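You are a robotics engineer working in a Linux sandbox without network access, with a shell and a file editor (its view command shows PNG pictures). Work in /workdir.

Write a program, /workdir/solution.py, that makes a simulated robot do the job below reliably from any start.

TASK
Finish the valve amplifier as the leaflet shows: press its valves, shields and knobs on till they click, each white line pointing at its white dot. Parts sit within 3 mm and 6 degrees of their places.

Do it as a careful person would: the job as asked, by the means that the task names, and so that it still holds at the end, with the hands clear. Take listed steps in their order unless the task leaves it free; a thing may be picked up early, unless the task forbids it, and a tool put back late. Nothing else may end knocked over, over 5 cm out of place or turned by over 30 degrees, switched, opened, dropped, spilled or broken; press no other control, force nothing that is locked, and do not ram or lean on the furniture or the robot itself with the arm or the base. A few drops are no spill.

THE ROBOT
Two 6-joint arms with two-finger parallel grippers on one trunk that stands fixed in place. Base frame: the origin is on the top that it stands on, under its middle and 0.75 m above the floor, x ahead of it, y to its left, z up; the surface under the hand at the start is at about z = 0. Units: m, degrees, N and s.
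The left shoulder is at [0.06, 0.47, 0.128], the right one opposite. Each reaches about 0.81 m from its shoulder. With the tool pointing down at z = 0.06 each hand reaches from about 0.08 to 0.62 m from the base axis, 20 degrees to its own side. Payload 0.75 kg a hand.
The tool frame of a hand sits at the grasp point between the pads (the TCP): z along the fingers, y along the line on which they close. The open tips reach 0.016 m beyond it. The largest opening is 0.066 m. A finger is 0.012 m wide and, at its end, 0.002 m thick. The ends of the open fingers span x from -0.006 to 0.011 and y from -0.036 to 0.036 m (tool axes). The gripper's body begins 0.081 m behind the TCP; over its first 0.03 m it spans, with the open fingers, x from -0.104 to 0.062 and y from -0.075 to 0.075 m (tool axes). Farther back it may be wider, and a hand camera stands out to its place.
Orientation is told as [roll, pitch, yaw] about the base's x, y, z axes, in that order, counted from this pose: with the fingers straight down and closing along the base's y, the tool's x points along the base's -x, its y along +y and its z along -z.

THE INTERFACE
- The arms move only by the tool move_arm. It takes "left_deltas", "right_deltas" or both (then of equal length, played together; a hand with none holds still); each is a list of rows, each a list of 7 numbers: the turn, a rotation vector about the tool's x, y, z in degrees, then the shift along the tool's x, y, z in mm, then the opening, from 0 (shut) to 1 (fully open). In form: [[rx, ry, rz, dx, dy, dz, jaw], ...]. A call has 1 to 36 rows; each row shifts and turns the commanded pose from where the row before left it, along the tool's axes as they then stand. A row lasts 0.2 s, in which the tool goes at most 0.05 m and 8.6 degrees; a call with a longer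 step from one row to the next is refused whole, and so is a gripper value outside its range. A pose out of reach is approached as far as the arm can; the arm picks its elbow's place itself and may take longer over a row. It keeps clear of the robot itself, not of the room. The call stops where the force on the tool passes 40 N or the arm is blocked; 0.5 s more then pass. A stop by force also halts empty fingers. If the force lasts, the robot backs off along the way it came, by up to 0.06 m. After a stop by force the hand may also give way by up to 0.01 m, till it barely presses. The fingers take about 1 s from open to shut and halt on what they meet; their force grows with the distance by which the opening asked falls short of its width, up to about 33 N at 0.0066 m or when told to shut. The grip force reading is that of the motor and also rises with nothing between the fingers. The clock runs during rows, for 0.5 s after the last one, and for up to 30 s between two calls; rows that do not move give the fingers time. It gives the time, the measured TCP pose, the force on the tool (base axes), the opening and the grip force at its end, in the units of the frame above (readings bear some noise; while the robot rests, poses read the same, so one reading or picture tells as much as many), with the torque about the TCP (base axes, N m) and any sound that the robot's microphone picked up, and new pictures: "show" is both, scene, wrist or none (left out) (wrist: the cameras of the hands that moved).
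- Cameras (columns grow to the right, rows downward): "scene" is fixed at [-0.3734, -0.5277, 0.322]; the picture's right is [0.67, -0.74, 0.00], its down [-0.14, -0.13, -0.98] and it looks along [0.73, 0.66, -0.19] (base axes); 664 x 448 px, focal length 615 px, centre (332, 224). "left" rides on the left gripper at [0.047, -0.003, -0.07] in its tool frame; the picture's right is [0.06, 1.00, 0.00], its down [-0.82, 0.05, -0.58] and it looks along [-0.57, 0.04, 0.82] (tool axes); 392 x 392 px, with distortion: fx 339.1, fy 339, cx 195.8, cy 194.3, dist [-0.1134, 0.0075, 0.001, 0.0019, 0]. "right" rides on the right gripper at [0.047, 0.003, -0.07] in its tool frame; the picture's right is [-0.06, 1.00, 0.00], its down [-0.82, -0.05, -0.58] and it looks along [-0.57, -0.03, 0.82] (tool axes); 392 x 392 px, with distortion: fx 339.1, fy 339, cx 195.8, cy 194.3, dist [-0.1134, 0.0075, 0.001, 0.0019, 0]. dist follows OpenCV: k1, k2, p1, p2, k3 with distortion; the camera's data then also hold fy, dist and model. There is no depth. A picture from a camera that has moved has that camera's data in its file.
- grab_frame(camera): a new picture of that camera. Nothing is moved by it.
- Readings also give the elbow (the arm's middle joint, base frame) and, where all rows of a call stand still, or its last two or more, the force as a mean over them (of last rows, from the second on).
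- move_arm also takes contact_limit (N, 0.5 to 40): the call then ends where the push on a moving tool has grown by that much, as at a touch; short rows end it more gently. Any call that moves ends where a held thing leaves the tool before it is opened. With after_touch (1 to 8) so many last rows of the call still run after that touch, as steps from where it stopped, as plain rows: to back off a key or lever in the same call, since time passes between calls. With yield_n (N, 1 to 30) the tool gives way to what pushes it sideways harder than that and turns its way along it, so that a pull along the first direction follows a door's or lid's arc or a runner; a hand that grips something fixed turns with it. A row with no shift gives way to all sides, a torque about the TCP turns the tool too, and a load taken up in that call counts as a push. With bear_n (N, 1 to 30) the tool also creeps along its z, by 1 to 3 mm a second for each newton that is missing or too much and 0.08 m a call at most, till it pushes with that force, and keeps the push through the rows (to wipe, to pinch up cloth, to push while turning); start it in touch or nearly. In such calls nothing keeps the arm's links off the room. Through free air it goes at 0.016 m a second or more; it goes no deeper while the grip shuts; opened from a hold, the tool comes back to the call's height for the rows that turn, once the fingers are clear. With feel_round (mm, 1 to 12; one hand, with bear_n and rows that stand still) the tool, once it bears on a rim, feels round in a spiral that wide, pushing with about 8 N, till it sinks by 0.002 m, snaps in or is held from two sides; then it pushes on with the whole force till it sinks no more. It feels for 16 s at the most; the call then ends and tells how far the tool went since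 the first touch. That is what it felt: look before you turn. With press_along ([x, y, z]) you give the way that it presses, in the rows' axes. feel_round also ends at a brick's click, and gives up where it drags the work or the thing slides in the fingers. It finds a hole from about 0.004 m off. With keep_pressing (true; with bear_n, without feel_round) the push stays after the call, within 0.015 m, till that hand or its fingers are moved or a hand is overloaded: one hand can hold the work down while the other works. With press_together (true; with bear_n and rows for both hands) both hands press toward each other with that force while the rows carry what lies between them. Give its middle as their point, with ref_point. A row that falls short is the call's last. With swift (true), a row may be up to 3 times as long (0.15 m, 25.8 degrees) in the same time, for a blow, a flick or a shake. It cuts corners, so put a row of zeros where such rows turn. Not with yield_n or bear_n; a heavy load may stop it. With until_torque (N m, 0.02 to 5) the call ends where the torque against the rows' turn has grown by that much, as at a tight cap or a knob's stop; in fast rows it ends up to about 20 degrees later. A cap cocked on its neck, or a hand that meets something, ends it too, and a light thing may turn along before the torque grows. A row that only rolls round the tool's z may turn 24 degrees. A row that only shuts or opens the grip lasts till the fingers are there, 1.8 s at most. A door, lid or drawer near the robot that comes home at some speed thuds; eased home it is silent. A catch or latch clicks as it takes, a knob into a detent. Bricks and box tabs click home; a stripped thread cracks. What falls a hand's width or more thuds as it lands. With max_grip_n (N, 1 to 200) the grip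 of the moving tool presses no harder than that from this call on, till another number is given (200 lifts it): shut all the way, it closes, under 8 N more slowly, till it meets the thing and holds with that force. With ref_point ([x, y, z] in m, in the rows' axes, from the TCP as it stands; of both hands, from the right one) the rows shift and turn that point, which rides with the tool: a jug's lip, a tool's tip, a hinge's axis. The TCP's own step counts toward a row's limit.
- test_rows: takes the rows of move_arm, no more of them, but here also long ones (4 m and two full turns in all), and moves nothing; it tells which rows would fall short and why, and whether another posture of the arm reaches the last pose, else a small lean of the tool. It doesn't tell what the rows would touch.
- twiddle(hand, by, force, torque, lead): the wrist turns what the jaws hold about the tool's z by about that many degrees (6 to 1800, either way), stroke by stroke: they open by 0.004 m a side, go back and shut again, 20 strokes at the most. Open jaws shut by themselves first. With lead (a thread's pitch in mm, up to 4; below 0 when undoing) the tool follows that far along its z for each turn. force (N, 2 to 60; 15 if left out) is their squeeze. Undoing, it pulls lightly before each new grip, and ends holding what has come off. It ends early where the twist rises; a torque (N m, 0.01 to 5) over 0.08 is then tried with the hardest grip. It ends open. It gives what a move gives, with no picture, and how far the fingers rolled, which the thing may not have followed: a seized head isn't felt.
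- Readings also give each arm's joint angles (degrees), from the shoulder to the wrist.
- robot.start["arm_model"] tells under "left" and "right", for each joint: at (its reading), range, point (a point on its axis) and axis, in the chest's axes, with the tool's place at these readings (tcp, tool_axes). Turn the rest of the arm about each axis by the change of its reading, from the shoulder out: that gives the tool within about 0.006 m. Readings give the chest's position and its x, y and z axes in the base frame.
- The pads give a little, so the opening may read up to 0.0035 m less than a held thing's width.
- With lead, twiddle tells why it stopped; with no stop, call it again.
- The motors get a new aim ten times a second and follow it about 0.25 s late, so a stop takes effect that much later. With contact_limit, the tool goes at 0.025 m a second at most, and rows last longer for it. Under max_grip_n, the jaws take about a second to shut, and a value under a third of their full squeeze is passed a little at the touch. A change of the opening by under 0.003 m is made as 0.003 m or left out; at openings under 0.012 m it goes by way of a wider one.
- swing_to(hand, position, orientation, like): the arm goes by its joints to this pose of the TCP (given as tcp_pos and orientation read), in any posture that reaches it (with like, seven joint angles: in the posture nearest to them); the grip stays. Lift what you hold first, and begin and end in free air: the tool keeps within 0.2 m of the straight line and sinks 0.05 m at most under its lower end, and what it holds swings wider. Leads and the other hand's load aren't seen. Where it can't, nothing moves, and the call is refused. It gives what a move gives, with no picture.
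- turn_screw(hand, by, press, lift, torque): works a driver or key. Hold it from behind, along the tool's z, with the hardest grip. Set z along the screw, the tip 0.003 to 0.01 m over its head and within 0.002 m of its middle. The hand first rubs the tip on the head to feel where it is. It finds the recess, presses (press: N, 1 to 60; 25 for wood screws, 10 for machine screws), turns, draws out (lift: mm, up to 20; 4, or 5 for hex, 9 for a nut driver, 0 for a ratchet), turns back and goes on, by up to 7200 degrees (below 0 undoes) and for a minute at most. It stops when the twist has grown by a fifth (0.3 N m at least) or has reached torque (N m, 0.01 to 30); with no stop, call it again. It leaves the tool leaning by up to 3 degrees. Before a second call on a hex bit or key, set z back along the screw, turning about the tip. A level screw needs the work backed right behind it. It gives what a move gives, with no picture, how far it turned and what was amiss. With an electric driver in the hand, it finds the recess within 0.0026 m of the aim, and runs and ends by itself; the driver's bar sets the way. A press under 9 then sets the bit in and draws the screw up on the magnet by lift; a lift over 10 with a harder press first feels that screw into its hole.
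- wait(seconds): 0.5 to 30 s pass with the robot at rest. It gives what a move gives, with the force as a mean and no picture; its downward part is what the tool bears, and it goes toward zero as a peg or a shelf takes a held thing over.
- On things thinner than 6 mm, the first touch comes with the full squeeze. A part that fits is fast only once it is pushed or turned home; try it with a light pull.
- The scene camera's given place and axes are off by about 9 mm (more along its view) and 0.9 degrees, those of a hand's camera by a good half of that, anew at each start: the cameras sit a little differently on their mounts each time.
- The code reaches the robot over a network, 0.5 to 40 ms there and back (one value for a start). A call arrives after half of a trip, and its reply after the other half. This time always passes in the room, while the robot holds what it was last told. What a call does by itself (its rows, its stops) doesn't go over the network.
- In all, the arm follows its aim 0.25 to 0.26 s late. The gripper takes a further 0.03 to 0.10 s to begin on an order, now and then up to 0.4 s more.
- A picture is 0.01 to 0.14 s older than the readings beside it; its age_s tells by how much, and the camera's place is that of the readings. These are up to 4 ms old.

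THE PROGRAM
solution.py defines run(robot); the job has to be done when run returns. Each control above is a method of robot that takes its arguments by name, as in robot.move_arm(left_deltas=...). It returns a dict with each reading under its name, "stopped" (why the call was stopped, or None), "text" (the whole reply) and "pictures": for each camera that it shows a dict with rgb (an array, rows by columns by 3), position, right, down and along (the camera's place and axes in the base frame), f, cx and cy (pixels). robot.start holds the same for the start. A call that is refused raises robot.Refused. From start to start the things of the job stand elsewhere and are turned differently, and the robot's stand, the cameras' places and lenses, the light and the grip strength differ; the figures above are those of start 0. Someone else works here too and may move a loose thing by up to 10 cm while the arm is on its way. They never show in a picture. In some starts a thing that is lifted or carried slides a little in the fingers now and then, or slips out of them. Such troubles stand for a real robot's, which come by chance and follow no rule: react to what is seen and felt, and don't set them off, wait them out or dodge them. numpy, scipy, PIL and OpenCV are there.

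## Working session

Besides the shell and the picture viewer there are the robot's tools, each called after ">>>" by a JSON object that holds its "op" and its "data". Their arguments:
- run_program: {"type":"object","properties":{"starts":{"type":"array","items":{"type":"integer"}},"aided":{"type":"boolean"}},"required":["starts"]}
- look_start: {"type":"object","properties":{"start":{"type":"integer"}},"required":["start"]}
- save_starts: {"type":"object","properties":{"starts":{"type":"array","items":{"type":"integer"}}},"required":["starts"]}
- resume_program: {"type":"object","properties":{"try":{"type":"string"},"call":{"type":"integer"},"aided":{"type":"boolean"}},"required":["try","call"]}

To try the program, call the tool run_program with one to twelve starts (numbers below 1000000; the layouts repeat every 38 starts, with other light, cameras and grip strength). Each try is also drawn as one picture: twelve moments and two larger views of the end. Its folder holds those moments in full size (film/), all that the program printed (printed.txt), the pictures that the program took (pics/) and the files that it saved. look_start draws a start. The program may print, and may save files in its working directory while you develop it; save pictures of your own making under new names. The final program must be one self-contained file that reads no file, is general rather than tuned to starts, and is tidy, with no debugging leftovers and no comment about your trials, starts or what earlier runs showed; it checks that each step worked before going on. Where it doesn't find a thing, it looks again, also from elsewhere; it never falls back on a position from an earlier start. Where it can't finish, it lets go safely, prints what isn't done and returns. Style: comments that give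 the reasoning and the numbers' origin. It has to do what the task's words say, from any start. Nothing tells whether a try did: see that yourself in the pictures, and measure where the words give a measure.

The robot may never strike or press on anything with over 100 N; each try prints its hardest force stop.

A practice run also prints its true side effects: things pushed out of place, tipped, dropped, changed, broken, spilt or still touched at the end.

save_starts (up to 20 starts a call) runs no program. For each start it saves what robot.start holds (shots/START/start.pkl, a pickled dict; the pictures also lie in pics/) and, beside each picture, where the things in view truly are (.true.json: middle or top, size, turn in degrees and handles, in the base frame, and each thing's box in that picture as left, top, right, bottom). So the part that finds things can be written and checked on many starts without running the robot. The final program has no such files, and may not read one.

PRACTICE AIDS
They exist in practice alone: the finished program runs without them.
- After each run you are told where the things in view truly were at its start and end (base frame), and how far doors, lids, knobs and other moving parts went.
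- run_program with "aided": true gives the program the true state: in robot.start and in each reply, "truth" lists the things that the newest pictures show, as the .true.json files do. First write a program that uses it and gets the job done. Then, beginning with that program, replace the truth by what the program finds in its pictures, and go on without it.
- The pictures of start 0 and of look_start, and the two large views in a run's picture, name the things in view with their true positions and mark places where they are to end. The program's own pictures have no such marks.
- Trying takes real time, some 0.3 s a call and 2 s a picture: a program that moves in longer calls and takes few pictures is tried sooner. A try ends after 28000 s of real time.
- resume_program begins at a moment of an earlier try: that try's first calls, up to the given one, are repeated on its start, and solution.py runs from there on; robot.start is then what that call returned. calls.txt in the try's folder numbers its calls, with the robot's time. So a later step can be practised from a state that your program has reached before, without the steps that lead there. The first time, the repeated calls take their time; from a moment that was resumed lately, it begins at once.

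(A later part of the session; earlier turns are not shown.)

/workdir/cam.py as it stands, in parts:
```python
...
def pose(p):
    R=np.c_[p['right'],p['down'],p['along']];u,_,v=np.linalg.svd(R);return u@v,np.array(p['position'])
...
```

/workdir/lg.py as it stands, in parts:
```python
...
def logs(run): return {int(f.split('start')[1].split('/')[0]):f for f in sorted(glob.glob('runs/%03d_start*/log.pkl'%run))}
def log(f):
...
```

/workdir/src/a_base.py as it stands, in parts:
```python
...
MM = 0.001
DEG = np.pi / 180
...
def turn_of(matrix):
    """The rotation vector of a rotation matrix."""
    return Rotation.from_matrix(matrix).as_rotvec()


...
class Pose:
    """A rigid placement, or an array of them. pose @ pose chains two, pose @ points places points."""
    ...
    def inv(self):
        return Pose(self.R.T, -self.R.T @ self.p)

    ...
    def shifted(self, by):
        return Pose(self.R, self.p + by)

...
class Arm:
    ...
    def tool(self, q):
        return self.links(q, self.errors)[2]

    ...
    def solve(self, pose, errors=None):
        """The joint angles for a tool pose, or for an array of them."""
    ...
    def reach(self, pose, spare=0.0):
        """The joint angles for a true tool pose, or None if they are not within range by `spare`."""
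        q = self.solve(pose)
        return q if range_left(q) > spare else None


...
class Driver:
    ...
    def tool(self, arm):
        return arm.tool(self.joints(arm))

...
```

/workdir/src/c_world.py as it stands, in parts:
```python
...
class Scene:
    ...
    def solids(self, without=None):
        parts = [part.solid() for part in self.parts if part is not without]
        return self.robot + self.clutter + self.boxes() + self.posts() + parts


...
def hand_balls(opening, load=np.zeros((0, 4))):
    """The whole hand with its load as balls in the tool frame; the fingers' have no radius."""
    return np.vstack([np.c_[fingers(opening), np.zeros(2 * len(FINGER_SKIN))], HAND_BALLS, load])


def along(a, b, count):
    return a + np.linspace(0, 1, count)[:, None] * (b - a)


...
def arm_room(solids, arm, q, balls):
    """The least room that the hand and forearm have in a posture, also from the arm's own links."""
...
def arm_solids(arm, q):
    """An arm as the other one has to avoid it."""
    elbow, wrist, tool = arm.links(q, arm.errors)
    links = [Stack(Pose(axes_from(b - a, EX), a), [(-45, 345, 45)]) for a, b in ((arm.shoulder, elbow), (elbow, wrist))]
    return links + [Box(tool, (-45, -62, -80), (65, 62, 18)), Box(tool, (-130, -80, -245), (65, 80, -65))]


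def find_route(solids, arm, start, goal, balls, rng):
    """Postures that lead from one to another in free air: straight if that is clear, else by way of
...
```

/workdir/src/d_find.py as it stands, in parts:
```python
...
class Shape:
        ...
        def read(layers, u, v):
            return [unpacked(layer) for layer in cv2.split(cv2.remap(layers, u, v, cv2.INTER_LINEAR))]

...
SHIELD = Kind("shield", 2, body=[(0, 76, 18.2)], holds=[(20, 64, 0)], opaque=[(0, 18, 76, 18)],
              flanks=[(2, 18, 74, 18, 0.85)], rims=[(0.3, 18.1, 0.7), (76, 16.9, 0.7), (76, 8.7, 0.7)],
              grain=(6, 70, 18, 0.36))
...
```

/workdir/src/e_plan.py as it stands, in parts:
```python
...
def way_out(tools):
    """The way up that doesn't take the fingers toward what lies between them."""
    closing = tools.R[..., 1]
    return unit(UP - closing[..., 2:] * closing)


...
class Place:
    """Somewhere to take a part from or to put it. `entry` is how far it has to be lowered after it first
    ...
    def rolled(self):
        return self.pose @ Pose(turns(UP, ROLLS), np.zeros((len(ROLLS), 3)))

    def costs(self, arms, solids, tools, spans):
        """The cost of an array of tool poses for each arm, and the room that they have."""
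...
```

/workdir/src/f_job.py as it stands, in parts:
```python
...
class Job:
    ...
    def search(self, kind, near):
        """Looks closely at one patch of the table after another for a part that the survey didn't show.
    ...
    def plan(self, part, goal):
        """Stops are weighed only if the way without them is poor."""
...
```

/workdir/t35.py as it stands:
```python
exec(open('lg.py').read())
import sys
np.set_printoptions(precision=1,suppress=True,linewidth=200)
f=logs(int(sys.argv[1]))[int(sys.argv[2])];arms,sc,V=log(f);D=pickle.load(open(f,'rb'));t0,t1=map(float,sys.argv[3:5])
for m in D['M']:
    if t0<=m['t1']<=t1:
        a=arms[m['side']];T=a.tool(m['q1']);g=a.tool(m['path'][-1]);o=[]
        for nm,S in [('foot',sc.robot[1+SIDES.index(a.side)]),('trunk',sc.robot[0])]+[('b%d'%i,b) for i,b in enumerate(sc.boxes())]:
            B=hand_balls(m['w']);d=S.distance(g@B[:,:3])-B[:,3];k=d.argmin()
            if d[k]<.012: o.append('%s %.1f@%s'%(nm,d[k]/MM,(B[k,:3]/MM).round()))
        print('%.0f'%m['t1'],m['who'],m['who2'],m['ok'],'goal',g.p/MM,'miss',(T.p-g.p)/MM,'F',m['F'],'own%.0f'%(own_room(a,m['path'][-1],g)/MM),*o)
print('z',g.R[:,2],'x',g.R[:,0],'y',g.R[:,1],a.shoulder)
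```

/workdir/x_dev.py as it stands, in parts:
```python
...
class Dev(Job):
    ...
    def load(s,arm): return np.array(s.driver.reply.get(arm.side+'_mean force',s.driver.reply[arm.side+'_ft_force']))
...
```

```bash
cd /workdir; export OMP_NUM_THREADS=1 OPENBLAS_NUM_THREADS=1; python3 t35.py 34 10 1675 1700; python3 t35.py 34 10 1820 1843; cat lg.py; cat t21.py; grep -n -A3 "plan knob" runs/034_start*/log.txt | cut -c1-330 | head -80
```

```text
1676 slide withdraw True goal [ 226.7 -191.9   56.4] miss [-0.4  1.1  1.8] F [-0.9 -0.2 -1.6] own152
1678 go approach True goal [246.5 -30.7 119.2] miss [0.4 1.2 2.1] F [-1.1 -2.   0. ] own211
1680 go approach True goal [240.5 110.4  99.9] miss [0.2 1.2 4.5] F [-0.3 -2.3  0.3] own212
1683 slide put True goal [240.4 110.4  99.9] miss [ 1.5 -0.3  0.9] F [-1.8 -8.  -3. ] own212
1684 settle lower True goal [240.4 110.4  91.9] miss [2.2 0.1 3.9] F [-0.4 -1.4 -0.3] own212
1686 settle lower True goal [240.4 110.4  91.9] miss [1.4 1.4 4.2] F [2.1 4.9 1.2] own212
1687 settle lower True goal [240.4 110.4  91.9] miss [-0.   0.2  3.5] F [-2.8 -6.8 -1.7] own212
1689 settle lower True goal [240.4 110.4  91.9] miss [-0.5 -0.3  1.6] F [-2.3 -7.5 -0.3] own212
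1690 settle lower True goal [240.4 110.4  91.9] miss [0.6 0.7 0.8] F [-2.3 -4.3 -1.1] own212
1691 slide sink True goal [240.4 110.4  83.9] miss [-0.1  1.1  1.7] F [0.6 3.8 3.8] own212
1693 slide sink True goal [240.4 110.4  77.6] miss [-0.1  1.2  7.9] F [-1.3 -6.9  4.9] own212 b0 9.7@[  8. -13.  16.]
1694 slide sink True goal [240.4 110.4  74.6] miss [-0.1  2.5  9.6] F [ 0.5  2.  10.4] own212 b0 6.7@[  8. -13.  16.]
1696 slide sink True goal [240.4 110.4  71.6] miss [0. 2. 9.] F [-1.  -6.5  2. ] own212 b0 3.7@[  8. -10.  16.]
1697 slide sink True goal [240.4 110.4  68.6] miss [ 0.1  2.1 11.8] F [-2.9 -9.2  3.6] own212 b0 0.7@[  8. -10.  16.]
z [ 0.1  0.4 -0.9] x [-0.2 -0.9 -0.4] y [-1.   0.2  0. ] [ 0.1 -0.5  0.1]
1821 go approach True goal [ 186.4 -111.9  105.1] miss [ 0.  -0.6  0.5] F [-0.7 -1.5 -2.1] own198
1824 go approach True goal [240.3 106.7  98.7] miss [0.4 0.5 5.6] F [-2.6 -8.1 -1.9] own199
1826 slide put True goal [240.3 106.7  98.7] miss [1.2 0.4 3.7] F [-0.5 -2.7 -0.9] own199
1828 settle lower True goal [240.3 106.7  90.7] miss [ 0.6 -0.4  4.5] F [-2.  -6.6 -1.8] own199
1829 settle lower True goal [240.3 106.7  90.7] miss [1.1 0.6 6. ] F [-3.6 -9.9 -1.5] own199
1830 settle lower True goal [240.3 106.7  90.7] miss [0.6 0.9 4. ] F [1.5 1.1 0.5] own199
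1832 settle lower True goal [240.3 106.7  90.7] miss [0.8 0.3 2.7] F [-3.8 -8.6 -2.4] own199
1833 settle lower True goal [240.3 106.7  90.7] miss [0.2 0.8 2.8] F [-0.6  2.4 -0.2] own199
1834 slide sink True goal [240.3 106.7  82.7] miss [-0.1  0.1  1.6] F [-2.9 -8.4 -2.2] own199
1836 slide sink True goal [240.3 106.7  76.3] miss [0.4 1.6 8.4] F [-1.6 -7.2  4.3] own199 b0 10.3@[-3. 13. 16.]
1837 slide sink True goal [240.3 106.7  73.3] miss [-0.   2.3  9.8] F [1.9 0.7 6.8] own199 b0 7.3@[-3. 10. 16.]
1839 slide sink True goal [240.3 106.7  70.3] miss [-0.   2.2 11.4] F [-2.3 -8.9  0.6] own199 b0 4.3@[-3. 13. 16.]
1840 slide sink True goal [240.3 106.7  67.3] miss [ 0.   1.9 11.7] F [ 1.1  1.5 11. ] own199 b0 1.3@[-3. 13. 16.]
z [ 0.   0.4 -0.9] x [0.1 0.9 0.4] y [ 1.  -0.1 -0. ] [ 0.1 -0.5  0.1]
exec(open('dat.py').read())
KN={k.name:k for k in SH.values()}
def logs(run): return {int(f.split('start')[1].split('/')[0]):f for f in sorted(glob.glob('runs/%03d_start*/log.pkl'%run))}
def log(f):
    D=pickle.load(open(f,'rb'));arms=aload(D['arms']);sc=Scene(arms.values());P=lambda x:x and Pose(*x)
    sc.amp=P(D['amp']);sc.valve_board,sc.knob_board,sc.leaflet=map(P,D['flats']);sc.clutter=[];G=P(D['G']);V=[]
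    for n,d in enumerate(D['V']):
        v=View(arms[d['side']],d['q'],dict(d['pic'],rgb=cv2.imdecode(d['pic']['jpg'],1)),d['width']);v.n=n+1;v.tag=d['tag'];v.kind=KN.get(d['part']);v.held=P(d['held']);v.truth=d['truth'];v.G=G
        v.parts=[]
        for k,R,p in d['parts']: q=Part(KN[k],p,R[:,2]);q.pose=Pose(R,p);v.parts.append(q)
        V.append(v)
    return arms,sc,V
def draw(v,kind,pose,sc=1):
    im=cv2.resize(np.clip(255*(v.rgb/255)**.7,0,255).astype(np.uint8),None,fx=sc,fy=sc,interpolation=cv2.INTER_CUBIC);eye=unit(v.camera.p-pose.p);F=kind.frames(pose.R[None,:,2],eye[None])[0]
    k=int(round(np.arcsin(np.clip(F[:,2]@eye,-1,1))/(5*DEG)))+18;uv=(v.project(kind.lines.mean(1)@F.T+pose.p)+.5)*sc-.5
    for w,l in zip(kind.weights[k],uv):
        if w: cv2.circle(im,tuple((l*16).astype(int)),20,(0,255,0),-1,cv2.LINE_AA,4)
    if kind is not SHIELD:
        for l in (v.project(pose@kind.line[::2])+.5)*sc-.5: cv2.circle(im,tuple((l*16).astype(int)),20,(0,120,255),-1,cv2.LINE_AA,4)
    cv2.putText(im,str(v.n),(4,14),0,.5,(255,255,0),1);return im
def tr(v,kind,pose):
    T=[t for t in v.truth if SH.get(t['name']) is kind]
    if not T: return None
    t=min(T,key=lambda t:np.linalg.norm(v.G@np.array(t['centre'])-pose.p));return v.G@np.array(t['centre']),t['tilt'],yaw_of(v.G)+(t['yaw']-(135 if kind is KNOB else 90))*DEG
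import sys
exec(open('lg.py').read())
f=logs(int(sys.argv[1]))[int(sys.argv[2])];arms,sc,V=log(f);ims=[]
for n in map(int,sys.argv[3:]):
    v=V[n-1];im=np.clip(255*(v.rgb/255)**.8,0,255).astype(np.uint8);cv2.putText(im,'%d %s'%(n,v.tag),(4,14),0,.5,(255,255,0),1);ims.append(im)
save(ims,cols=4)
runs/034_start0/log.txt:71:1546 199 plan knob left c6.1 r2.0 h12 b12 p-29 roll148 g2.9 > GOAL [215. 121.  61.] cpu 225
runs/034_start0/log.txt-72-1581 201    pre0.45 [closed w20.3 e0.4,-0.6,-0.0 t0/0 y-0.1]
runs/034_start0/log.txt-73-1609 205    [L0.5 c1.00 e0.0,-0.1,0.9 t0/0 y-0.3] 8:7.1 2:2.1 [L-2.3 c0.95 e0.1,-0.0,0.3 t0/3 y3.2] [L0.2 c0.96 e-0.1,-0.2,0.1 t0/2 y0.9] F14:9 F18:14 <snap> F22:17 d[ 0.2  0.6 -1.7] [pressed w20.3 e-0.1,0.5,0.4 t0/0 y1.4]
runs/034_start0/log.txt-74-1610 206   put e0.2,0.1,0.0 t0/0 y1.0 CLICKED
--
runs/034_start0/log.txt:78:1655 214 plan knob right c2.1 r4.2 h12 b10 p8 roll229 g4.5 > GOAL [214.  59.  61.] cpu 231
runs/034_start0/log.txt-79-1676 216    pre0.36 [closed w20.8 e0.9,0.3,-0.0 t0/0 y0.6]
runs/034_start0/log.txt-80-1708 219    [L-0.0 c1.16 e0.1,-0.3,-0.0 t0/0 y-0.0] 8:7.5 2:1.9 [L0.0 c1.09 e-0.4,-0.4,-0.0 t0/0 y-0.0] <snap> F14:16 d[ 0.2  0.1 -1.3] [pressed w20.8 e-0.2,-0.2,0.7 t0/0 y-0.0]
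runs/034_start0/log.txt-81-1708 220   put e0.0,0.1,0.0 t0/0 y0.0 CLICKED
--
runs/034_start0/log.txt:85:1748 228 plan knob right c0.8 r5.1 h12 b11 p9 roll226 g9.0 > GOAL [212.  -3.  61.] cpu 239
runs/034_start0/log.txt-86-1768 230    pre0.30 [closed w20.8 e2.2,0.2,-0.2 t0/1 y0.1]
runs/034_start0/log.txt-87-1796 233    [L0.4 c1.18 e0.3,0.4,0.3 t0/0 y-0.2] 8:9.3 2:2.5 [L-0.0 c1.19 e0.4,-0.3,-0.3 t0/1 y0.9] F14:11 <snap> F18:18 d[ 0.3  0.1 -2.3] [pressed w20.8 e0.6,-0.2,0.4 t0/0 y0.4]
runs/034_start0/log.txt-88-1797 234   put e0.9,0.1,0.0 t0/0 y1.0 CLICKED
--
runs/034_start1/log.txt:95:2035 249 plan knob right c5.9 r1.6 h11 b11 p23 roll130 g1.6 > GOAL [249. 115.  61.] cpu 310
runs/034_start1/log.txt-96-2063 253 examine knob [ 212. -185.   17.] n 4 q0.27 f126 l0.65 e0.6,0.3,-0.4 t0/0 y0.6 
runs/034_start1/log.txt:97:2063 253 plan knob right c5.5 r2.3 h12 b11 p23 roll130 g2.3 > GOAL [249. 115.  61.] cpu 315
runs/034_start1/log.txt-98-2097 255    pre0.20 [closed w20.7 e0.4,0.1,-0.3 t0/0 y0.6]
runs/034_start1/log.txt-99-2144 258    [L-0.4 c1.12 e-0.3,0.2,-0.7 t0/1 y0.2] 8:10.3 2:9.1 8:10.0 2:2.8 [L0.9 c1.24 e-0.3,-0.2,-0.9 t0/5 y-1.9] F14:8 F18:15 F22:18 <snap> F26:19 d[-0.  -0.9 -3.5] [pressed w20.4 e-0.4,-0.3,-0.5 t1/0 y-3.6]
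runs/034_start1/log.txt-100-2144 259   put e0.0,0.0,0.0 t0/0 y-4.0 CLICKED
--
runs/034_start1/log.txt:106:2334 279 plan knob right c1.1 r4.7 h12 b10 p4 roll222 g8.6 > GOAL [249.  53.  61.] cpu 327
runs/034_start1/log.txt-107-2360 281    pre0.33 [closed w20.7 e0.8,-0.4,-0.5 t0/0 y-1.7]
runs/034_start1/log.txt-108-2427 284    [L2.0 c1.10 e0.7,-0.4,-0.1 t0/0 y-2.0] 8:9.1 2:8.8 8:12.0 8:10.9 8:9.6 2:1.3 [L0.3 c1.01 e0.3,-0.1,-0.4 t0/0 y-0.1] F14:10 F18:13 <snap> F22:17 d[ 0.4  0.2 -1.6] [pressed w20.6 e0.6,0.1,0.1 t0/0 y-0.8]
runs/034_start1/log.txt-109-2428 285   put e0.0,0.0,0.0 t0/0 y-1.0 CLICKED
--
runs/034_start1/log.txt:113:2473 293 plan knob left c25.9 r1.4 h8 b11 p88 roll260 g4.7 > LIE [430. 238.  12.] cpu 340
runs/034_start1/log.txt-114-2518 295    pre0.32 [closed w20.7 e0.1,0.6,0.4 t89/89]
runs/034_start1/log.txt-115-2542 297    [hover e0.8,0.0,0.3 t90/90] [down w20.6 e0.4,-0.2,0.6 t90/90]
runs/034_start1/log.txt-116-2543 298   put e1.5,2.4,0.7 t90/88 
--
runs/034_start1/log.txt:119:2574 303 plan knob left c11.8 r3.8 h12 b11 p-48 roll91 g7.1 > UP [ 293. -201.   17.] cpu 354
runs/034_start1/log.txt-120-2615 305    pre0.26 [closed w20.2 e0.1,-0.3,-0.3 t88/88]
runs/034_start1/log.txt-121-2647 307    [hover e0.2,-1.0,1.4 t0/2] [down w20.2 e-0.3,-0.6,1.0 t0/1 y-68.1]
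runs/034_start1/log.txt-122-2648 308   put e-2.1,-0.9,0.0 t0/0 
--
runs/034_start1/log.txt:125:2685 313 plan knob right c0.3 r4.6 h12 b10 p5 roll221 g6.0 > GOAL [249.  -9.  61.] cpu 364
runs/034_start1/log.txt-126-2705 315    pre0.35 [closed w20.9 e1.3,0.4,-0.5 t0/0 y1.2]
runs/034_start1/log.txt-127-2736 318    [L-1.2 c1.11 e-0.4,-0.2,-0.5 t0/0 y1.7] 8:8.7 2:3.8 [L0.1 c1.08 e-0.1,0.5,0.0 t0/0 y0.1] F14:13 <snap> F18:19 d[ 0.  -0.6 -4.2] [pressed w20.9 e-0.1,-0.1,-0.2 t0/0 y-0.0]
runs/034_start1/log.txt-128-2736 319   put e0.0,0.0,0.0 t0/0 y0.0 CLICKED
--
runs/034_start10/log.txt:75:1649 183 plan knob right c4.9 r2.8 h11 b11 p-23 roll308 g2.9 > GOAL [241. 113.  61.] cpu 266
runs/034_start10/log.txt-76-1676 185    pre0.38 [closed w20.6 e0.2,-0.5,-0.1 t0/0 y-2.1]
runs/034_start10/log.txt-77-1699 187    [L2.2 c0.86 e0.2,0.2,1.0 t0/0 y-1.3] 8:10.2 2:5.0 SLID[-0.1  0.  -3.8],18 [L-30.5 c0.15 e-0.1,-1.0,3.6 t18/15]
runs/034_start10/log.txt-78-1699 187 SETBACK a knob has slid so that the hand has no room
--
runs/034_start10/log.txt:83:1758 195 plan knob right c5.7 r1.8 h10 b13 p23 roll130 g2.7 > GOAL [241. 113.  61.] cpu 276
runs/034_start10/log.txt-84-1793 199 examine knob [ 214. -121.   17.] n 4 q0.28 f131 l0.81 e-0.0,-0.4,0.3 t0/0 y0.2 
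runs/034_start10/log.txt:85:1793 199 plan knob right c5.5 r2.4 h11 b11 p22 roll130 g2.4 > GOAL [241. 113.  61.] cpu 282
runs/034_start10/log.txt-86-1819 201    pre0.19 [closed w20.7 e-0.3,-0.5,0.3 t0/0 y0.2]
runs/034_start10/log.txt-87-1842 203    [L0.1 c1.20 e0.4,-0.5,1.2 t0/0 y-0.0] 8:10.1 2:4.8 SLID[0.2 0.  0.4],1 [L3.6 c1.16 e-0.0,1.3,-0.2 t1/13 y-4.2]
runs/034_start10/log.txt-88-1842 203 SETBACK a knob has slid so that the hand has no room
--
runs/034_start10/log.txt:93:1903 211 plan knob right c5.5 r1.5 h12 b10 p21 roll131 g2.7 > GOAL [241. 113.  61.] cpu 289
runs/034_start10/log.txt-94-1928 215 examine knob [ 215. -123.   17.] n 4 q0.27 f104 l0.74 e-0.5,-0.1,0.1 t0/0 y0.4 
runs/034_start10/log.txt:95:1928 215 plan knob right c5.4 r1.8 h12 b11 p24 roll130 g2.9 > GOAL [241. 113.  61.] cpu 295
runs/034_start10/log.txt-96-1953 219 examine knob [ 279. -147.   17.] n 4 q0.33 f123 l0.66 e-0.3,-0.5,-0.0 t0/0 y-1.5 
runs/034_start10/log.txt:97:1953 219 plan knob right c5.5 r1.5 h12 b10 p22 roll131 g1.5 > GOAL [241. 113.  61.] cpu 299
runs/034_start10/log.txt-98-1978 221    pre0.17 [closed w20.7 e-0.1,-0.8,0.2 t0/0 y0.4]
runs/034_start10/log.txt-99-2192 224    [L-0.0 c1.21 e-0.3,-0.0,0.4 t0/0 y0.6] 8:11.4 3:10.8 8:12.0 8:11.4 8:10.5 2:5.9 8:11.4 8:10.5 2:10.9 8:11.5 8:11.3 8:11.3 8:11.2 8:11.0 8:11.5 8:11.1 8:11.9 8:10.2 2:3.8 [L1.3 c1.19 e-0.1,-0.2,-0.2 t1/3 y-1.3] F14:5 F18:11 F22:16 <snap> F26:19 d[ 0.2 -1.2 -5.3] [pressed w20.6 e0.0,-0.7,0.3
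runs/034_start10/log.txt-100-2193 225   put e0.0,0.0,0.0 t0/0 y-3.0 CLICKED
--
runs/034_start10/log.txt:106:2389 245 plan knob right c0.7 r5.1 h12 b10 p6 roll228 g7.4 > GOAL [241.  51.  61.] cpu 314
runs/034_start10/log.txt-107-2411 247    pre0.28 [closed w20.7 e-0.1,-0.5,0.1 t0/0 y0.5]
runs/034_start10/log.txt-108-2478 250    [L-0.5 c1.18 e0.7,-0.0,0.8 t0/0 y0.5] 8:9.8 2:8.9 8:11.8 8:12.1 8:8.2 2:5.0 [L-0.5 c1.15 e0.6,0.0,0.4 t0/0 y0.0] F14:3 <snap> F18:16 d[-0.4 -0.  -7.4] [pressed w20.7 e0.2,-0.2,1.0 t1/0 y-0.1]
runs/034_start10/log.txt-109-2479 251   put e0.0,-0.0,0.0 t0/0 y0.0 CLICKED
--
runs/034_start10/log.txt:113:2516 259 plan knob right c0.2 r4.7 h12 b9 p3 roll230 g4.7 > GOAL [241. -11.  61.] cpu 320
runs/034_start10/log.txt-114-2540 261    pre0.35 [closed w20.7 e-0.3,0.1,0.2 t0/0 y-0.8]
runs/034_start10/log.txt-115-2570 264    [L0.6 c1.16 e-0.0,-0.0,0.6 t0/0 y-0.2] 8:9.9 2:2.0 [L-0.0 c1.15 e0.0,-0.4,0.1 t0/0 y-0.1] F14:12 F18:17 <snap> F22:21 d[ 0.   0.1 -1.4] [pressed w20.7 e0.0,-0.3,0.7 t0/0 y-0.1]
runs/034_start10/log.txt-116-2570 265   put e0.0,-0.0,0.0 t0/0 y0.0 CLICKED
--
runs/034_start12/log.txt:76:1618 187 plan knob right c1.1 r4.3 h11 b10 p-4 roll86 g4.8 > GOAL [235.  11.  61.] cpu 231
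runs/034_start12/log.txt-77-1650 189    pre0.32 [closed w21.0 e-0.4,0.5,-0.2 t0/0 y0.1]
runs/034_start12/log.txt-78-1664 190    [L18.2 c1.27 e-0.2,-0.0,-0.1 t0/1 y-18.2]
runs/034_start12/log.txt-79-1664 190 SETBACK a knob has slid so that the hand has no room
--
runs/034_start12/log.txt:84:1726 198 plan knob right c1.0 r4.6 h12 b9 p-2 roll87 g5.0 > GOAL [235.  11.  61.] cpu 240
runs/034_start12/log.txt-85-1748 200    pre0.33 [closed w21.0 e0.1,0.3,-0.1 t0/0 y0.5]
```

```bash
cd /workdir; cat > t38.py <<'E'
import glob,re,sys
runs=list(map(int,sys.argv[1:]))
rows=[]
for r in runs:
  for f in sorted(glob.glob('runs/%03d_start*/log.txt'%r)):
    L=open(f).read().split('\n');plan=None
    for l in L:
        m=re.search(r'plan (.*?) (left|right) c.* p(-?\d+) .*> (\w+)',l)
        if m: plan=m.groups()
        t=re.findall(r' (-?\d+):(-?[\d.]+)',l)
        if t and plan and 'survey' not in l:
            t=[(int(a),float(b)) for a,b in t];tries=1+sum(b[0]>=a[0] for a,b in zip(t,t[1:]))
            rows.append((plan[0],plan[3],plan[1],abs(int(plan[2])),tries,f[5:-8]))
from collections import defaultdict
D=defaultdict(list)
for k,g,s,p,n,f in rows: D[(k,g,s,'p<15' if p<15 else 'p<35' if p<35 else 'p>35')].append(n)
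for k in sorted(D): print(k,len(D[k]),sorted(D[k]))
E
python3 t38.py 30 31 32 33 34
```

```text
('knob', 'GOAL', 'left', 'p<15') 6 [1, 1, 1, 1, 1, 19]
('knob', 'GOAL', 'left', 'p<35') 2 [1, 1]
('knob', 'GOAL', 'right', 'p<15') 25 [1, 1, 1, 1, 1, 1, 1, 1, 1, 1, 1, 1, 1, 1, 1, 1, 1, 1, 1, 1, 1, 1, 4, 4, 17]
('knob', 'GOAL', 'right', 'p<35') 5 [1, 1, 2, 2, 15]
('knob', 'UP', 'right', 'p>35') 1 [1]
('shield', 'GOAL', 'left', 'p<15') 4 [1, 1, 1, 2]
('shield', 'GOAL', 'left', 'p<35') 2 [1, 1]
('shield', 'GOAL', 'left', 'p>35') 4 [1, 1, 1, 1]
('shield', 'GOAL', 'right', 'p<15') 1 [1]
('shield', 'GOAL', 'right', 'p<35') 6 [1, 1, 1, 1, 1, 1]
('shield', 'GOAL', 'right', 'p>35') 6 [1, 1, 1, 1, 3, 3]
('short valve', 'GOAL', 'left', 'p<15') 23 [1, 1, 1, 1, 1, 1, 1, 1, 1, 1, 1, 1, 1, 1, 1, 1, 1, 1, 1, 1, 1, 1, 1]
('short valve', 'UP', 'left', 'p<35') 4 [1, 1, 1, 1]
('short valve', 'UP', 'left', 'p>35') 11 [1, 1, 1, 1, 1, 1, 1, 1, 1, 1, 1]
('tall valve', 'GOAL', 'left', 'p<15') 19 [1, 1, 1, 1, 1, 1, 1, 1, 1, 1, 1, 1, 1, 1, 1, 1, 1, 2, 3]
('tall valve', 'GOAL', 'left', 'p<35') 1 [1]
('tall valve', 'GOAL', 'right', 'p<35') 2 [1, 1]
('tall valve', 'UP', 'left', 'p<15') 2 [2, 2]
('tall valve', 'UP', 'left', 'p<35') 2 [1, 1]
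('tall valve', 'UP', 'left', 'p>35') 8 [1, 1, 1, 1, 1, 1, 3, 3]
```

```bash
cd /workdir; export OMP_NUM_THREADS=1 OPENBLAS_NUM_THREADS=1; grep -h -B3 -E "( -?[0-9]+:-?[0-9.]+){9}" runs/03[0-4]_start*/log.txt | grep -A2 "plan knob" | cut -c1-420; grep -l -E "( -?[0-9]+:-?[0-9.]+){16}" runs/03[0-4]_start*/log.txt;  python3 t35.py 34 10 1990 2186 | grep -v settle | cut -c1-100
```

```text
2170 274 plan knob left c0.0 r6.1 h12 b11 p-0 roll216 g6.7 > GOAL [252.  88.  61.] cpu 243
2192 277    pre0.10 [closed w20.5 e-1.1,0.8,-0.9 t0/0 y-0.4] [lifted w20.5 e-0.7,0.4,-0.3 t0/0 y-0.1]
2441 279    [L5.7 c0.75 e-0.2,-0.3,3.6 t1/1 y-5.5] [L-0.2 c0.79 e0.5,-0.0,3.7 t1/1 y0.5] 8:7.3 2:6.8 8:7.8 <snap> 2:6.0 8:6.5 2:6.4 8:6.6 2:6.5 8:6.8 2:6.8 8:6.7 2:6.5 8:7.1 2:7.0 8:7.2 2:7.0 8:7.4 2:7.3 8:7.8 2:7.6 8:7.8 2:7.7 8:8.1 2:8.0 8:8.2 2:8.0 8:8.2 2:8.3 8:8.6 2:8.5 8:8.8 2:8.6 8:8.9 2:8.6 8:9.0 2:9.0 8:9.0 2:8.8
--
1953 219 plan knob right c5.5 r1.5 h12 b10 p22 roll131 g1.5 > GOAL [241. 113.  61.] cpu 299
1978 221    pre0.17 [closed w20.7 e-0.1,-0.8,0.2 t0/0 y0.4]
2192 224    [L-0.0 c1.21 e-0.3,-0.0,0.4 t0/0 y0.6] 8:11.4 3:10.8 8:12.0 8:11.4 8:10.5 2:5.9 8:11.4 8:10.5 2:10.9 8:11.5 8:11.3 8:11.3 8:11.2 8:11.0 8:11.5 8:11.1 8:11.9 8:10.2 2:3.8 [L1.3 c1.19 e-0.1,-0.2,-0.2 t1/3 y-1.3] F14:5 F18:11 F22:16 <snap> F26:19 d[ 0.2 -1.2 -5.3] [pressed w20.6 e0.0,-0.7,0.3 t1/0 y-2.2]
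runs/033_start12/log.txt
runs/033_start8/log.txt
runs/034_start10/log.txt
1997 slide sink True goal [240.3 107.   83. ] miss [-0.6  2.5  6.7] F [-1.1 -4.1 -1. ] own199
1998 slide sink True goal [240.3 107.   80. ] miss [1.6 2.4 7.4] F [1.2 1.3 0.9] own199
2000 slide sink True goal [240.3 107.   77. ] miss [1.3 2.7 9. ] F [-1.7 -3.6  0.5] own199 b0 11.2@[
2001 slide sink True goal [240.3 107.   74. ] miss [ 1.4  3.1 11.9] F [-2.  -5.4 -0.3] own199 b0 8.2
2002 slide sink True goal [240.3 107.   78. ] miss [0.7 1.9 7.8] F [-2.  -2.2 -0.2] own199
2004 slide sink True goal [240.3 107.   75. ] miss [ 0.5  1.6 10.3] F [ -3.8 -10.   -1. ] own199 b0 
2005 slide lower True goal [240.3 107.   90. ] miss [0.6 2.4 4. ] F [ 2.   5.3 -0.4] own199
2013 slide sink True goal [242.3 107.   82. ] miss [1.  1.4 5. ] F [0.6 1.2 1.4] own199
2015 slide sink True goal [242.3 107.   79. ] miss [0.8 2.3 7.5] F [0.5 1.1 1.6] own199
2016 slide lower True goal [242.3 107.   90. ] miss [0.5 1.8 3.5] F [-2.4 -6.2 -1.9] own199
2024 slide sink True goal [239.3 108.7  82. ] miss [-0.7  3.3  6.8] F [ 0.1  1.9 -0.4] own199
2026 slide sink True goal [239.3 108.7  79. ] miss [-0.6  4.1  6.8] F [2.6 5.8 1.3] own199
2027 slide sink True goal [239.3 108.7  76. ] miss [-0.2  4.9  9.9] F [0.8 2.9 2.9] own199 b0 10.2@[
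2028 slide lower True goal [239.3 108.7  90. ] miss [-0.5  3.2  2.6] F [2.2 4.9 0.6] own199
2037 slide sink True goal [239.3 105.2  82. ] miss [0.3 1.1 3.7] F [-0.3  0.8 -0.5] own199
2038 slide sink True goal [239.3 105.2  79. ] miss [0.4 2.  6. ] F [-0.5 -1.  -0.4] own199
2039 slide sink True goal [239.3 105.2  77. ] miss [0.8 1.8 5.7] F [-0.8 -2.4 -1.8] own199 b0 11.1@[
2041 slide sink True goal [239.3 105.2  74. ] miss [0.6 1.8 6.8] F [-2.9 -8.1 -1.3] own199 b0 8.1@[-
2042 slide sink True goal [239.3 105.2  71. ] miss [1.  1.8 9.4] F [-3.4 -9.8 -2.1] own199 b0 5.1@[-
2044 slide lower True goal [239.3 105.2  90. ] miss [ 0.5  1.9 -0.4] F [ 4.5 12.8 -0.5] own199
2052 slide sink True goal [241.3 108.7  82. ] miss [0.6 1.  5.8] F [-1.7 -5.9 -1.5] own199
2053 slide sink True goal [241.3 108.7  79. ] miss [0.6 2.4 6.7] F [-0.5 -3.4  0.5] own199
2054 slide sink True goal [241.3 108.7  76. ] miss [1.2 3.1 9.9] F [0.6 0.8 3.4] own199 b0 10.2@[-3.
2056 slide lower True goal [241.3 108.7  90. ] miss [1.4 3.3 3.5] F [2.6 7.7 1. ] own199
2064 slide sink True goal [238.3 107.   82. ] miss [0.9 2.3 5.8] F [-0.1  0.9  0. ] own199
2066 slide sink True goal [238.3 107.   79. ] miss [1.  1.6 6. ] F [-1.7 -7.  -2.7] own199
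2067 slide sink True goal [238.3 107.   77. ] miss [1.1 2.8 8.4] F [1.1 3.2 1.4] own199 b0 11.2@[-3.
2068 slide sink True goal [238.3 107.   74. ] miss [ 1.2  2.7 11.4] F [-2.1 -8.3  0.8] own199 b0 8.2
2070 slide lower True goal [238.3 107.   90. ] miss [1.1 2.8 2. ] F [ 1.6  5.  -1.1] own199
2078 slide sink True goal [241.3 105.2  82. ] miss [-0.6  1.1  5. ] F [-1.6 -6.7 -2.5] own199
2079 slide sink True goal [241.3 105.2  79. ] miss [0.5 2.2 7. ] F [-1.2 -2.2  0.6] own199
2080 slide lower True goal [241.3 105.2  90. ] miss [2.  3.5 5.2] F [3.9 9.6 2. ] own199
2089 slide sink True goal [244.1 107.   82. ] miss [0.4 1.5 6.3] F [-1.5 -2.2 -0.1] own199
2090 slide sink True goal [244.1 107.   79. ] miss [1.8 2.1 7.2] F [1.6 4.  1.2] own199
2092 slide sink True goal [244.1 107.   76. ] miss [1.6 2.4 9.8] F [-1.9 -5.5  0.2] own199 b0 10.2@[
2093 slide lower True goal [244.1 107.   90. ] miss [1.4 3.2 4.4] F [ 2.5  5.4 -0.6] own199
2101 slide sink True goal [243.5 108.9  82. ] miss [0.2 2.5 4.5] F [1.3 1.6 1.7] own199
2103 slide sink True goal [243.5 108.9  79. ] miss [-0.1  2.4  6.8] F [-3.3 -8.5 -0.4] own199
2104 slide lower True goal [243.5 108.9  90. ] miss [0.2 2.4 2.5] F [-0.7 -3.6 -1.1] own199
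2112 slide sink True goal [242.2 110.3  82. ] miss [0.1 2.  5.5] F [-2.1 -4.2 -1. ] own199
2114 slide sink True goal [242.2 110.3  79. ] miss [0.9 2.4 6.8] F [-3.  -6.  -0.5] own199
2115 slide sink True goal [242.2 110.3  76. ] miss [1.5 3.3 9.7] F [-0.7 -2.2  2.3] own199 b0 10.2@[
2116 slide lower True goal [242.2 110.3  90. ] miss [1.5 2.6 4.4] F [2.7 8.6 0.3] own199
2125 slide sink True goal [240.3 110.8  82. ] miss [-0.2  2.3  6.7] F [-2.1 -2.5 -1.3] own199
2126 slide sink True goal [240.3 110.8  79. ] miss [0.3 1.8 6.8] F [-2.  -6.5 -1.9] own199
2127 slide sink True goal [240.3 110.8  76. ] miss [0.8 3.4 9.5] F [-0.8 -3.8  0.9] own199 b0 10.2@[
2129 slide lower True goal [240.3 110.8  90. ] miss [0.9 3.2 6. ] F [3.1 8.5 1.6] own199
2137 slide sink True goal [238.4 110.3  82. ] miss [0.  2.3 5.2] F [2.3 4.3 0.2] own199
2138 slide sink True goal [238.4 110.3  79. ] miss [-0.   2.3  7. ] F [-1.  -2.3 -0.9] own199
2140 slide lower True goal [238.4 110.3  90. ] miss [0.7 1.9 0.4] F [ 1.7  4.  -0.9] own199
2148 slide sink True goal [237.  108.9  82. ] miss [1.3 2.  6.4] F [-0.1 -0.4 -0.1] own199
2149 slide sink True goal [237.  108.9  79. ] miss [1.  1.2 7.4] F [-2.1 -7.9 -2.2] own199
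2151 slide sink True goal [237.  108.9  76. ] miss [1.2 3.2 9.6] F [-0.7 -1.   0.9] own199 b0 10.2@[
2152 slide lower True goal [237.  108.9  90. ] miss [1.5 2.2 3.1] F [ 1.8  6.9 -0.2] own199
2160 slide sink True goal [236.5 107.   82. ] miss [-0.2  1.6  4.5] F [-2.4 -4.6 -2.3] own199
2162 slide sink True goal [236.5 107.   79. ] miss [0.5 2.4 7.4] F [ 0.8 -0.2  0. ] own199
2163 slide lower True goal [236.5 107.   90. ] miss [0.6 2.3 2.6] F [ 1.1  4.6 -0.9] own199
2171 slide sink True goal [237.  105.1  82. ] miss [0.6 1.7 6.2] F [-1.2 -1.8 -1.4] own199
2172 slide sink True goal [237.  105.1  79. ] miss [0.7 1.5 6.7] F [ 0.3  0.5 -1.1] own199
2174 slide sink True goal [237.  105.1  76. ] miss [2.  1.1 8.7] F [-1.8 -5.9 -0.3] own199 b0 10.2@[
2175 slide sink True goal [237.  105.1  76.7] miss [2.  1.1 8.7] F [-3.3 -9.9 -0.5] own199 b0 10.9@[
2177 slide sink True goal [237.  105.1  73.7] miss [2.9 2.  8.6] F [-2.5 -5.6 -2.4] own199 b0 7.9@[-
2178 slide sink True goal [237.  105.1  70.7] miss [2.9 2.1 7.6] F [1.6 6.2 2.3] own199 b0 4.9@[-3. 
z [ 0.   0.4 -0.9] x [0.1 0.9 0.4] y [ 1.  -0.1 -0. ] [ 0.1 -0.5  0.1]
```

```bash
cd /workdir; export OMP_NUM_THREADS=1 OPENBLAS_NUM_THREADS=1; cat > t39.py <<'E'
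exec(open('lg.py').read())
import sys
np.set_printoptions(precision=1,suppress=True,linewidth=200)
for s in map(int,sys.argv[2:]):
    f=logs(int(sys.argv[1]))[s];arms,sc,V=log(f);D=pickle.load(open(f,'rb'))
    for m in D['M']:
        if m['who2'] in('set_knob','straighten'):
            a=arms[m['side']];T0=a.tool(m['q0']);T=a.tool(m['q1']);g=a.tool(m['path'][-1])
            print(s,'%.0f'%m['t1'],m['who2'],m['side'],'asked',turn_of(g.R@T0.R.T)/DEG,'got',turn_of(T.R@T0.R.T)/DEG,'dp',(T.p-T0.p)/MM,'tilt %.0f'%(np.arccos(-T.R[2,2])/DEG),'w%.1f'%(m['w']/MM))
E
python3 t39.py 34 1 10 0
```

```text
1 2194 set_knob left asked [ 0.   0.  -4.3] got [-0.2  0.1 -4.8] dp [ 0.3 -0.1 -0. ] tilt 0 w19.7
1 2241 set_knob left asked [-0.  -0.  -2.7] got [-0.1 -0.  -2.8] dp [ 0.3 -0.1  0.1] tilt 0 w19.7
1 2290 set_knob left asked [ 0.   0.  -3.1] got [-0.   0.1 -3.4] dp [ 0.2  0.  -0. ] tilt 0 w19.9
10 2246 set_knob left asked [ 0.  -0.  -2.6] got [-0.   0.  -2.5] dp [ 0.4 -0.1 -0. ] tilt 0 w19.7
10 2295 set_knob left asked [ 0.  -0.  -2.7] got [-0.   0.  -2.9] dp [ 0.1  0.1 -0. ] tilt 0 w19.7
10 2346 set_knob left asked [ 0.  -0.  -2.9] got [-0.   0.  -2.7] dp [0.3 0.  0.1] tilt 0 w19.7
0 1599 straighten left asked [-0.  -0.   2.2] got [-0.1 -0.   2. ] dp [-0.5 -0.1 -0.3] tilt 29 w20.3
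```

```bash
cd /workdir; export OMP_NUM_THREADS=1 OPENBLAS_NUM_THREADS=1; cat > t40.py <<'E'
exec(open('lg.py').read())
import sys
np.set_printoptions(precision=0,suppress=True,linewidth=200)
for s,n,xy,t in((14,154,(142,108),1300),(1,220,(172,206),1743)):
    f=logs(34)[s];arms,sc,V=log(f);D=pickle.load(open(f,'rb'));v=V[n-1];a=v.arm;sc.parts=[p for p in v.parts if np.linalg.norm(p.pose.p-(v.tool@v.held).p)>.02];pl=Place(Pose(np.eye(3),(*np.array(xy)*MM,.038)))
    for m in D['M']:
        if t-45<m['t1']<t+10: print('%.0f'%m['t1'],m['side'],m['who'],m['who2'],m['ok'],m['q1']/DEG,arms[m['side']].tool(m['q1']).p/MM)
    ql=[m['q1'] for m in D['M'] if m['side']=='left' and m['t1']<t][-1];q0=[m['q1'] for m in D['M'] if m['side']=='right' and m['t1']<t][-1]
    print('left',ql/DEG)
    c,cl=pl.costs([a],sc.solids(),pl.rolled()@v.held.inv(),np.array([.036,.048]));o=arm_solids(arms['left'],ql);k=c[0].argmin()
    skin=v.held@SHIELD.skin[::3];B=hand_balls(0,np.c_[skin,np.zeros(len(skin))]);S=sc.solids()+o
    T=pl.rolled()[k]@v.held.inv()
    for r in range(12,100,10):
        q=a.reach(T.shifted(way_out(T)*r*MM));print(r,q is not None and (q/DEG,'%.0f'%(arm_room(S,a,q,B)/MM)))
    q1=a.solve(T.shifted(way_out(T)*22*MM))
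    print(['%.0f'%(arm_room(S,a,q,B)/MM) for q in along(q0,q1,20)]);print(['%.0f'%(a.tool(q).p[2]/MM) for q in along(q0,q1,20)])
    print(find_route(S,a,q0,q1,B,np.random.default_rng(0)))
E
python3 t40.py
```

```text
1256 right go view_of True [ 23.  20.  91.  11.  66. -59.] [ 461. -264.   88.]
1258 right go view_of True [ 22.  11. 112.   8.  38. -68.] [ 452. -297.   58.]
1261 right go view_of True [ 25.   4. 112.  -1.  45. -57.] [ 434. -298.  103.]
1265 right go view_of True [ 55.  30.  91. -56.  85. -40.] [ 434. -229.  101.]
1279 right go approach True [ 50.  36.  77. -64.  96. -53.] [ 482. -244.  141.]
1283 right go approach True [ 37.  52.  35. -19. 120. -40.] [ 478. -230.  115.]
1285 right settle grasp True [ 37.  52.  35. -19. 120. -39.] [ 478. -230.  112.]
1286 right settle grasp True [ 37.  52.  34. -19. 121. -40.] [ 478. -229.  116.]
1289 right slide sink True [ 37.  53.  48. -17. 107. -35.] [ 473. -229.   41.]
1290 right slide sink True [ 37.  53.  49. -17. 106. -34.] [ 473. -229.   31.]
1291 right slide sink True [ 37.  54.  49. -17. 105. -34.] [ 473. -227.   23.]
1293 right settle grasp True [ 37.  54.  49. -17. 105. -34.] [ 473. -228.   22.]
1294 right settle grasp True [ 37.  54.  49. -17. 104. -34.] [ 473. -228.   21.]
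1295 right settle grasp True [ 37.  54.  49. -17. 105. -34.] [ 472. -228.   22.]
1300 right slide withdraw True [ 37.  52.  36. -19. 120. -40.] [ 475. -230.  112.]
1303 right slide withdraw True [ 37.  52.  37. -19. 119. -39.] [ 474. -231.  107.]
1304 right go approach True [ 37.  52.  36. -19. 119. -40.] [ 477. -230.  109.]
1308 right slide put True [ 37.  53.  49. -17. 106. -34.] [ 471. -230.   34.]
1310 right settle put True [ 37.  53.  49. -17. 105. -34.] [ 472. -230.   25.]
left [  0. -30. 100.  -0. 105.   0.]
12 (array([  68.,   35.,   89.,   75.,   45., -106.]), '12')
22 (array([  68.,   34.,   89.,   73.,   45., -104.]), '20')
32 (array([  68.,   33.,   88.,   72.,   45., -102.]), '26')
42 (array([  68.,   32.,   88.,   71.,   46., -100.]), '27')
52 (array([ 68.,  31.,  87.,  69.,  46., -99.]), '29')
62 (array([ 68.,  30.,  87.,  68.,  47., -97.]), '31')
72 (array([ 68.,  29.,  86.,  67.,  47., -95.]), '31')
82 (array([ 68.,  28.,  85.,  66.,  48., -93.]), '31')
92 (array([ 68.,  28.,  85.,  64.,  49., -91.]), '31')
['1', '-13', '-31', '-30', '-36', '-41', '-45', '-46', '-46', '-44', '-40', '-35', '-40', '-30', '-23', '-19', '-9', '2', '13', '20']
['22', '15', '9', '5', '2', '1', '1', '3', '6', '11', '16', '22', '29', '37', '44', '52', '59', '66', '72', '77']
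None
1700 right go view_of True [ 69.  15. 105. -38.  69.  43.] [ 305. -148.   83.]
1704 right go view_of True [ 67.  10. 108. -49.  61.  31.] [ 339. -142.  119.]
1708 right go view_of True [ 46.  45.  36.  11. 117.  97.] [379. -89. 155.]
1710 right go view_of True [ 43.  44.  46.  17. 108.  93.] [380. -89. 114.]
1727 right go approach True [ 32.  54.  47.  32. 112.  29.] [ 411. -133.   58.]
1729 right settle grasp True [ 32.  54.  47.  32. 112.  29.] [ 411. -133.   58.]
1731 right settle grasp True [ 32.  54.  47.  32. 112.  29.] [ 411. -133.   58.]
1732 right slide sink True [ 32.  55.  47.  32. 111.  29.] [ 412. -130.   46.]
1734 right slide sink True [ 32.  57.  47.  32. 110.  29.] [ 411. -127.   32.]
1735 right slide sink True [ 32.  57.  46.  32. 110.  28.] [ 412. -126.   28.]
1736 right settle grasp True [ 32.  58.  46.  32. 110.  28.] [ 411. -126.   26.]
1738 right settle grasp True [ 32.  58.  46.  32. 109.  28.] [ 411. -125.   25.]
1739 right settle grasp True [ 32.  58.  46.  32. 109.  28.] [ 411. -124.   24.]
1743 right slide withdraw True [ 32.  55.  47.  32. 111.  29.] [ 410. -129.   44.]
1747 right slide withdraw True [ 32.  53.  47.  32. 113.  30.] [ 409. -134.   62.]
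1749 right go approach True [ 32.  55.  47.  32. 111.  29.] [ 411. -130.   47.]
1752 right slide put True [ 32.  57.  45.  32. 110.  29.] [ 412. -124.   36.]
1753 right settle put True [ 32.  57.  46.  32. 110.  29.] [ 412. -124.   31.]
left [ -0. -30. 100.  -0. 104.   0.]
12 (array([ 68.,  53.,  51.,  61.,  55., -85.]), '12')
22 (array([ 68.,  53.,  50.,  60.,  55., -83.]), '20')
32 (array([ 68.,  52.,  50.,  59.,  56., -82.]), '26')
42 (array([ 68.,  51.,  49.,  58.,  57., -80.]), '32')
52 (array([ 68.,  51.,  48.,  57.,  58., -79.]), '39')
62 (array([ 68.,  50.,  47.,  56.,  58., -77.]), '45')
72 (array([ 68.,  50.,  46.,  55.,  59., -76.]), '49')
82 (array([ 68.,  50.,  44.,  55.,  60., -74.]), '53')
92 (array([ 68.,  50.,  43.,  54.,  61., -72.]), '60')
['19', '15', '0', '-26', '-17', '-25', '-25', '-25', '-24', '-27', '-32', '-25', '-25', '-28', '-32', '-20', '-22', '-22', '-1', '20']
['44', '42', '42', '41', '42', '43', '44', '46', '48', '51', '54', '57', '61', '65', '69', '73', '78', '83', '88', '92']
None
```

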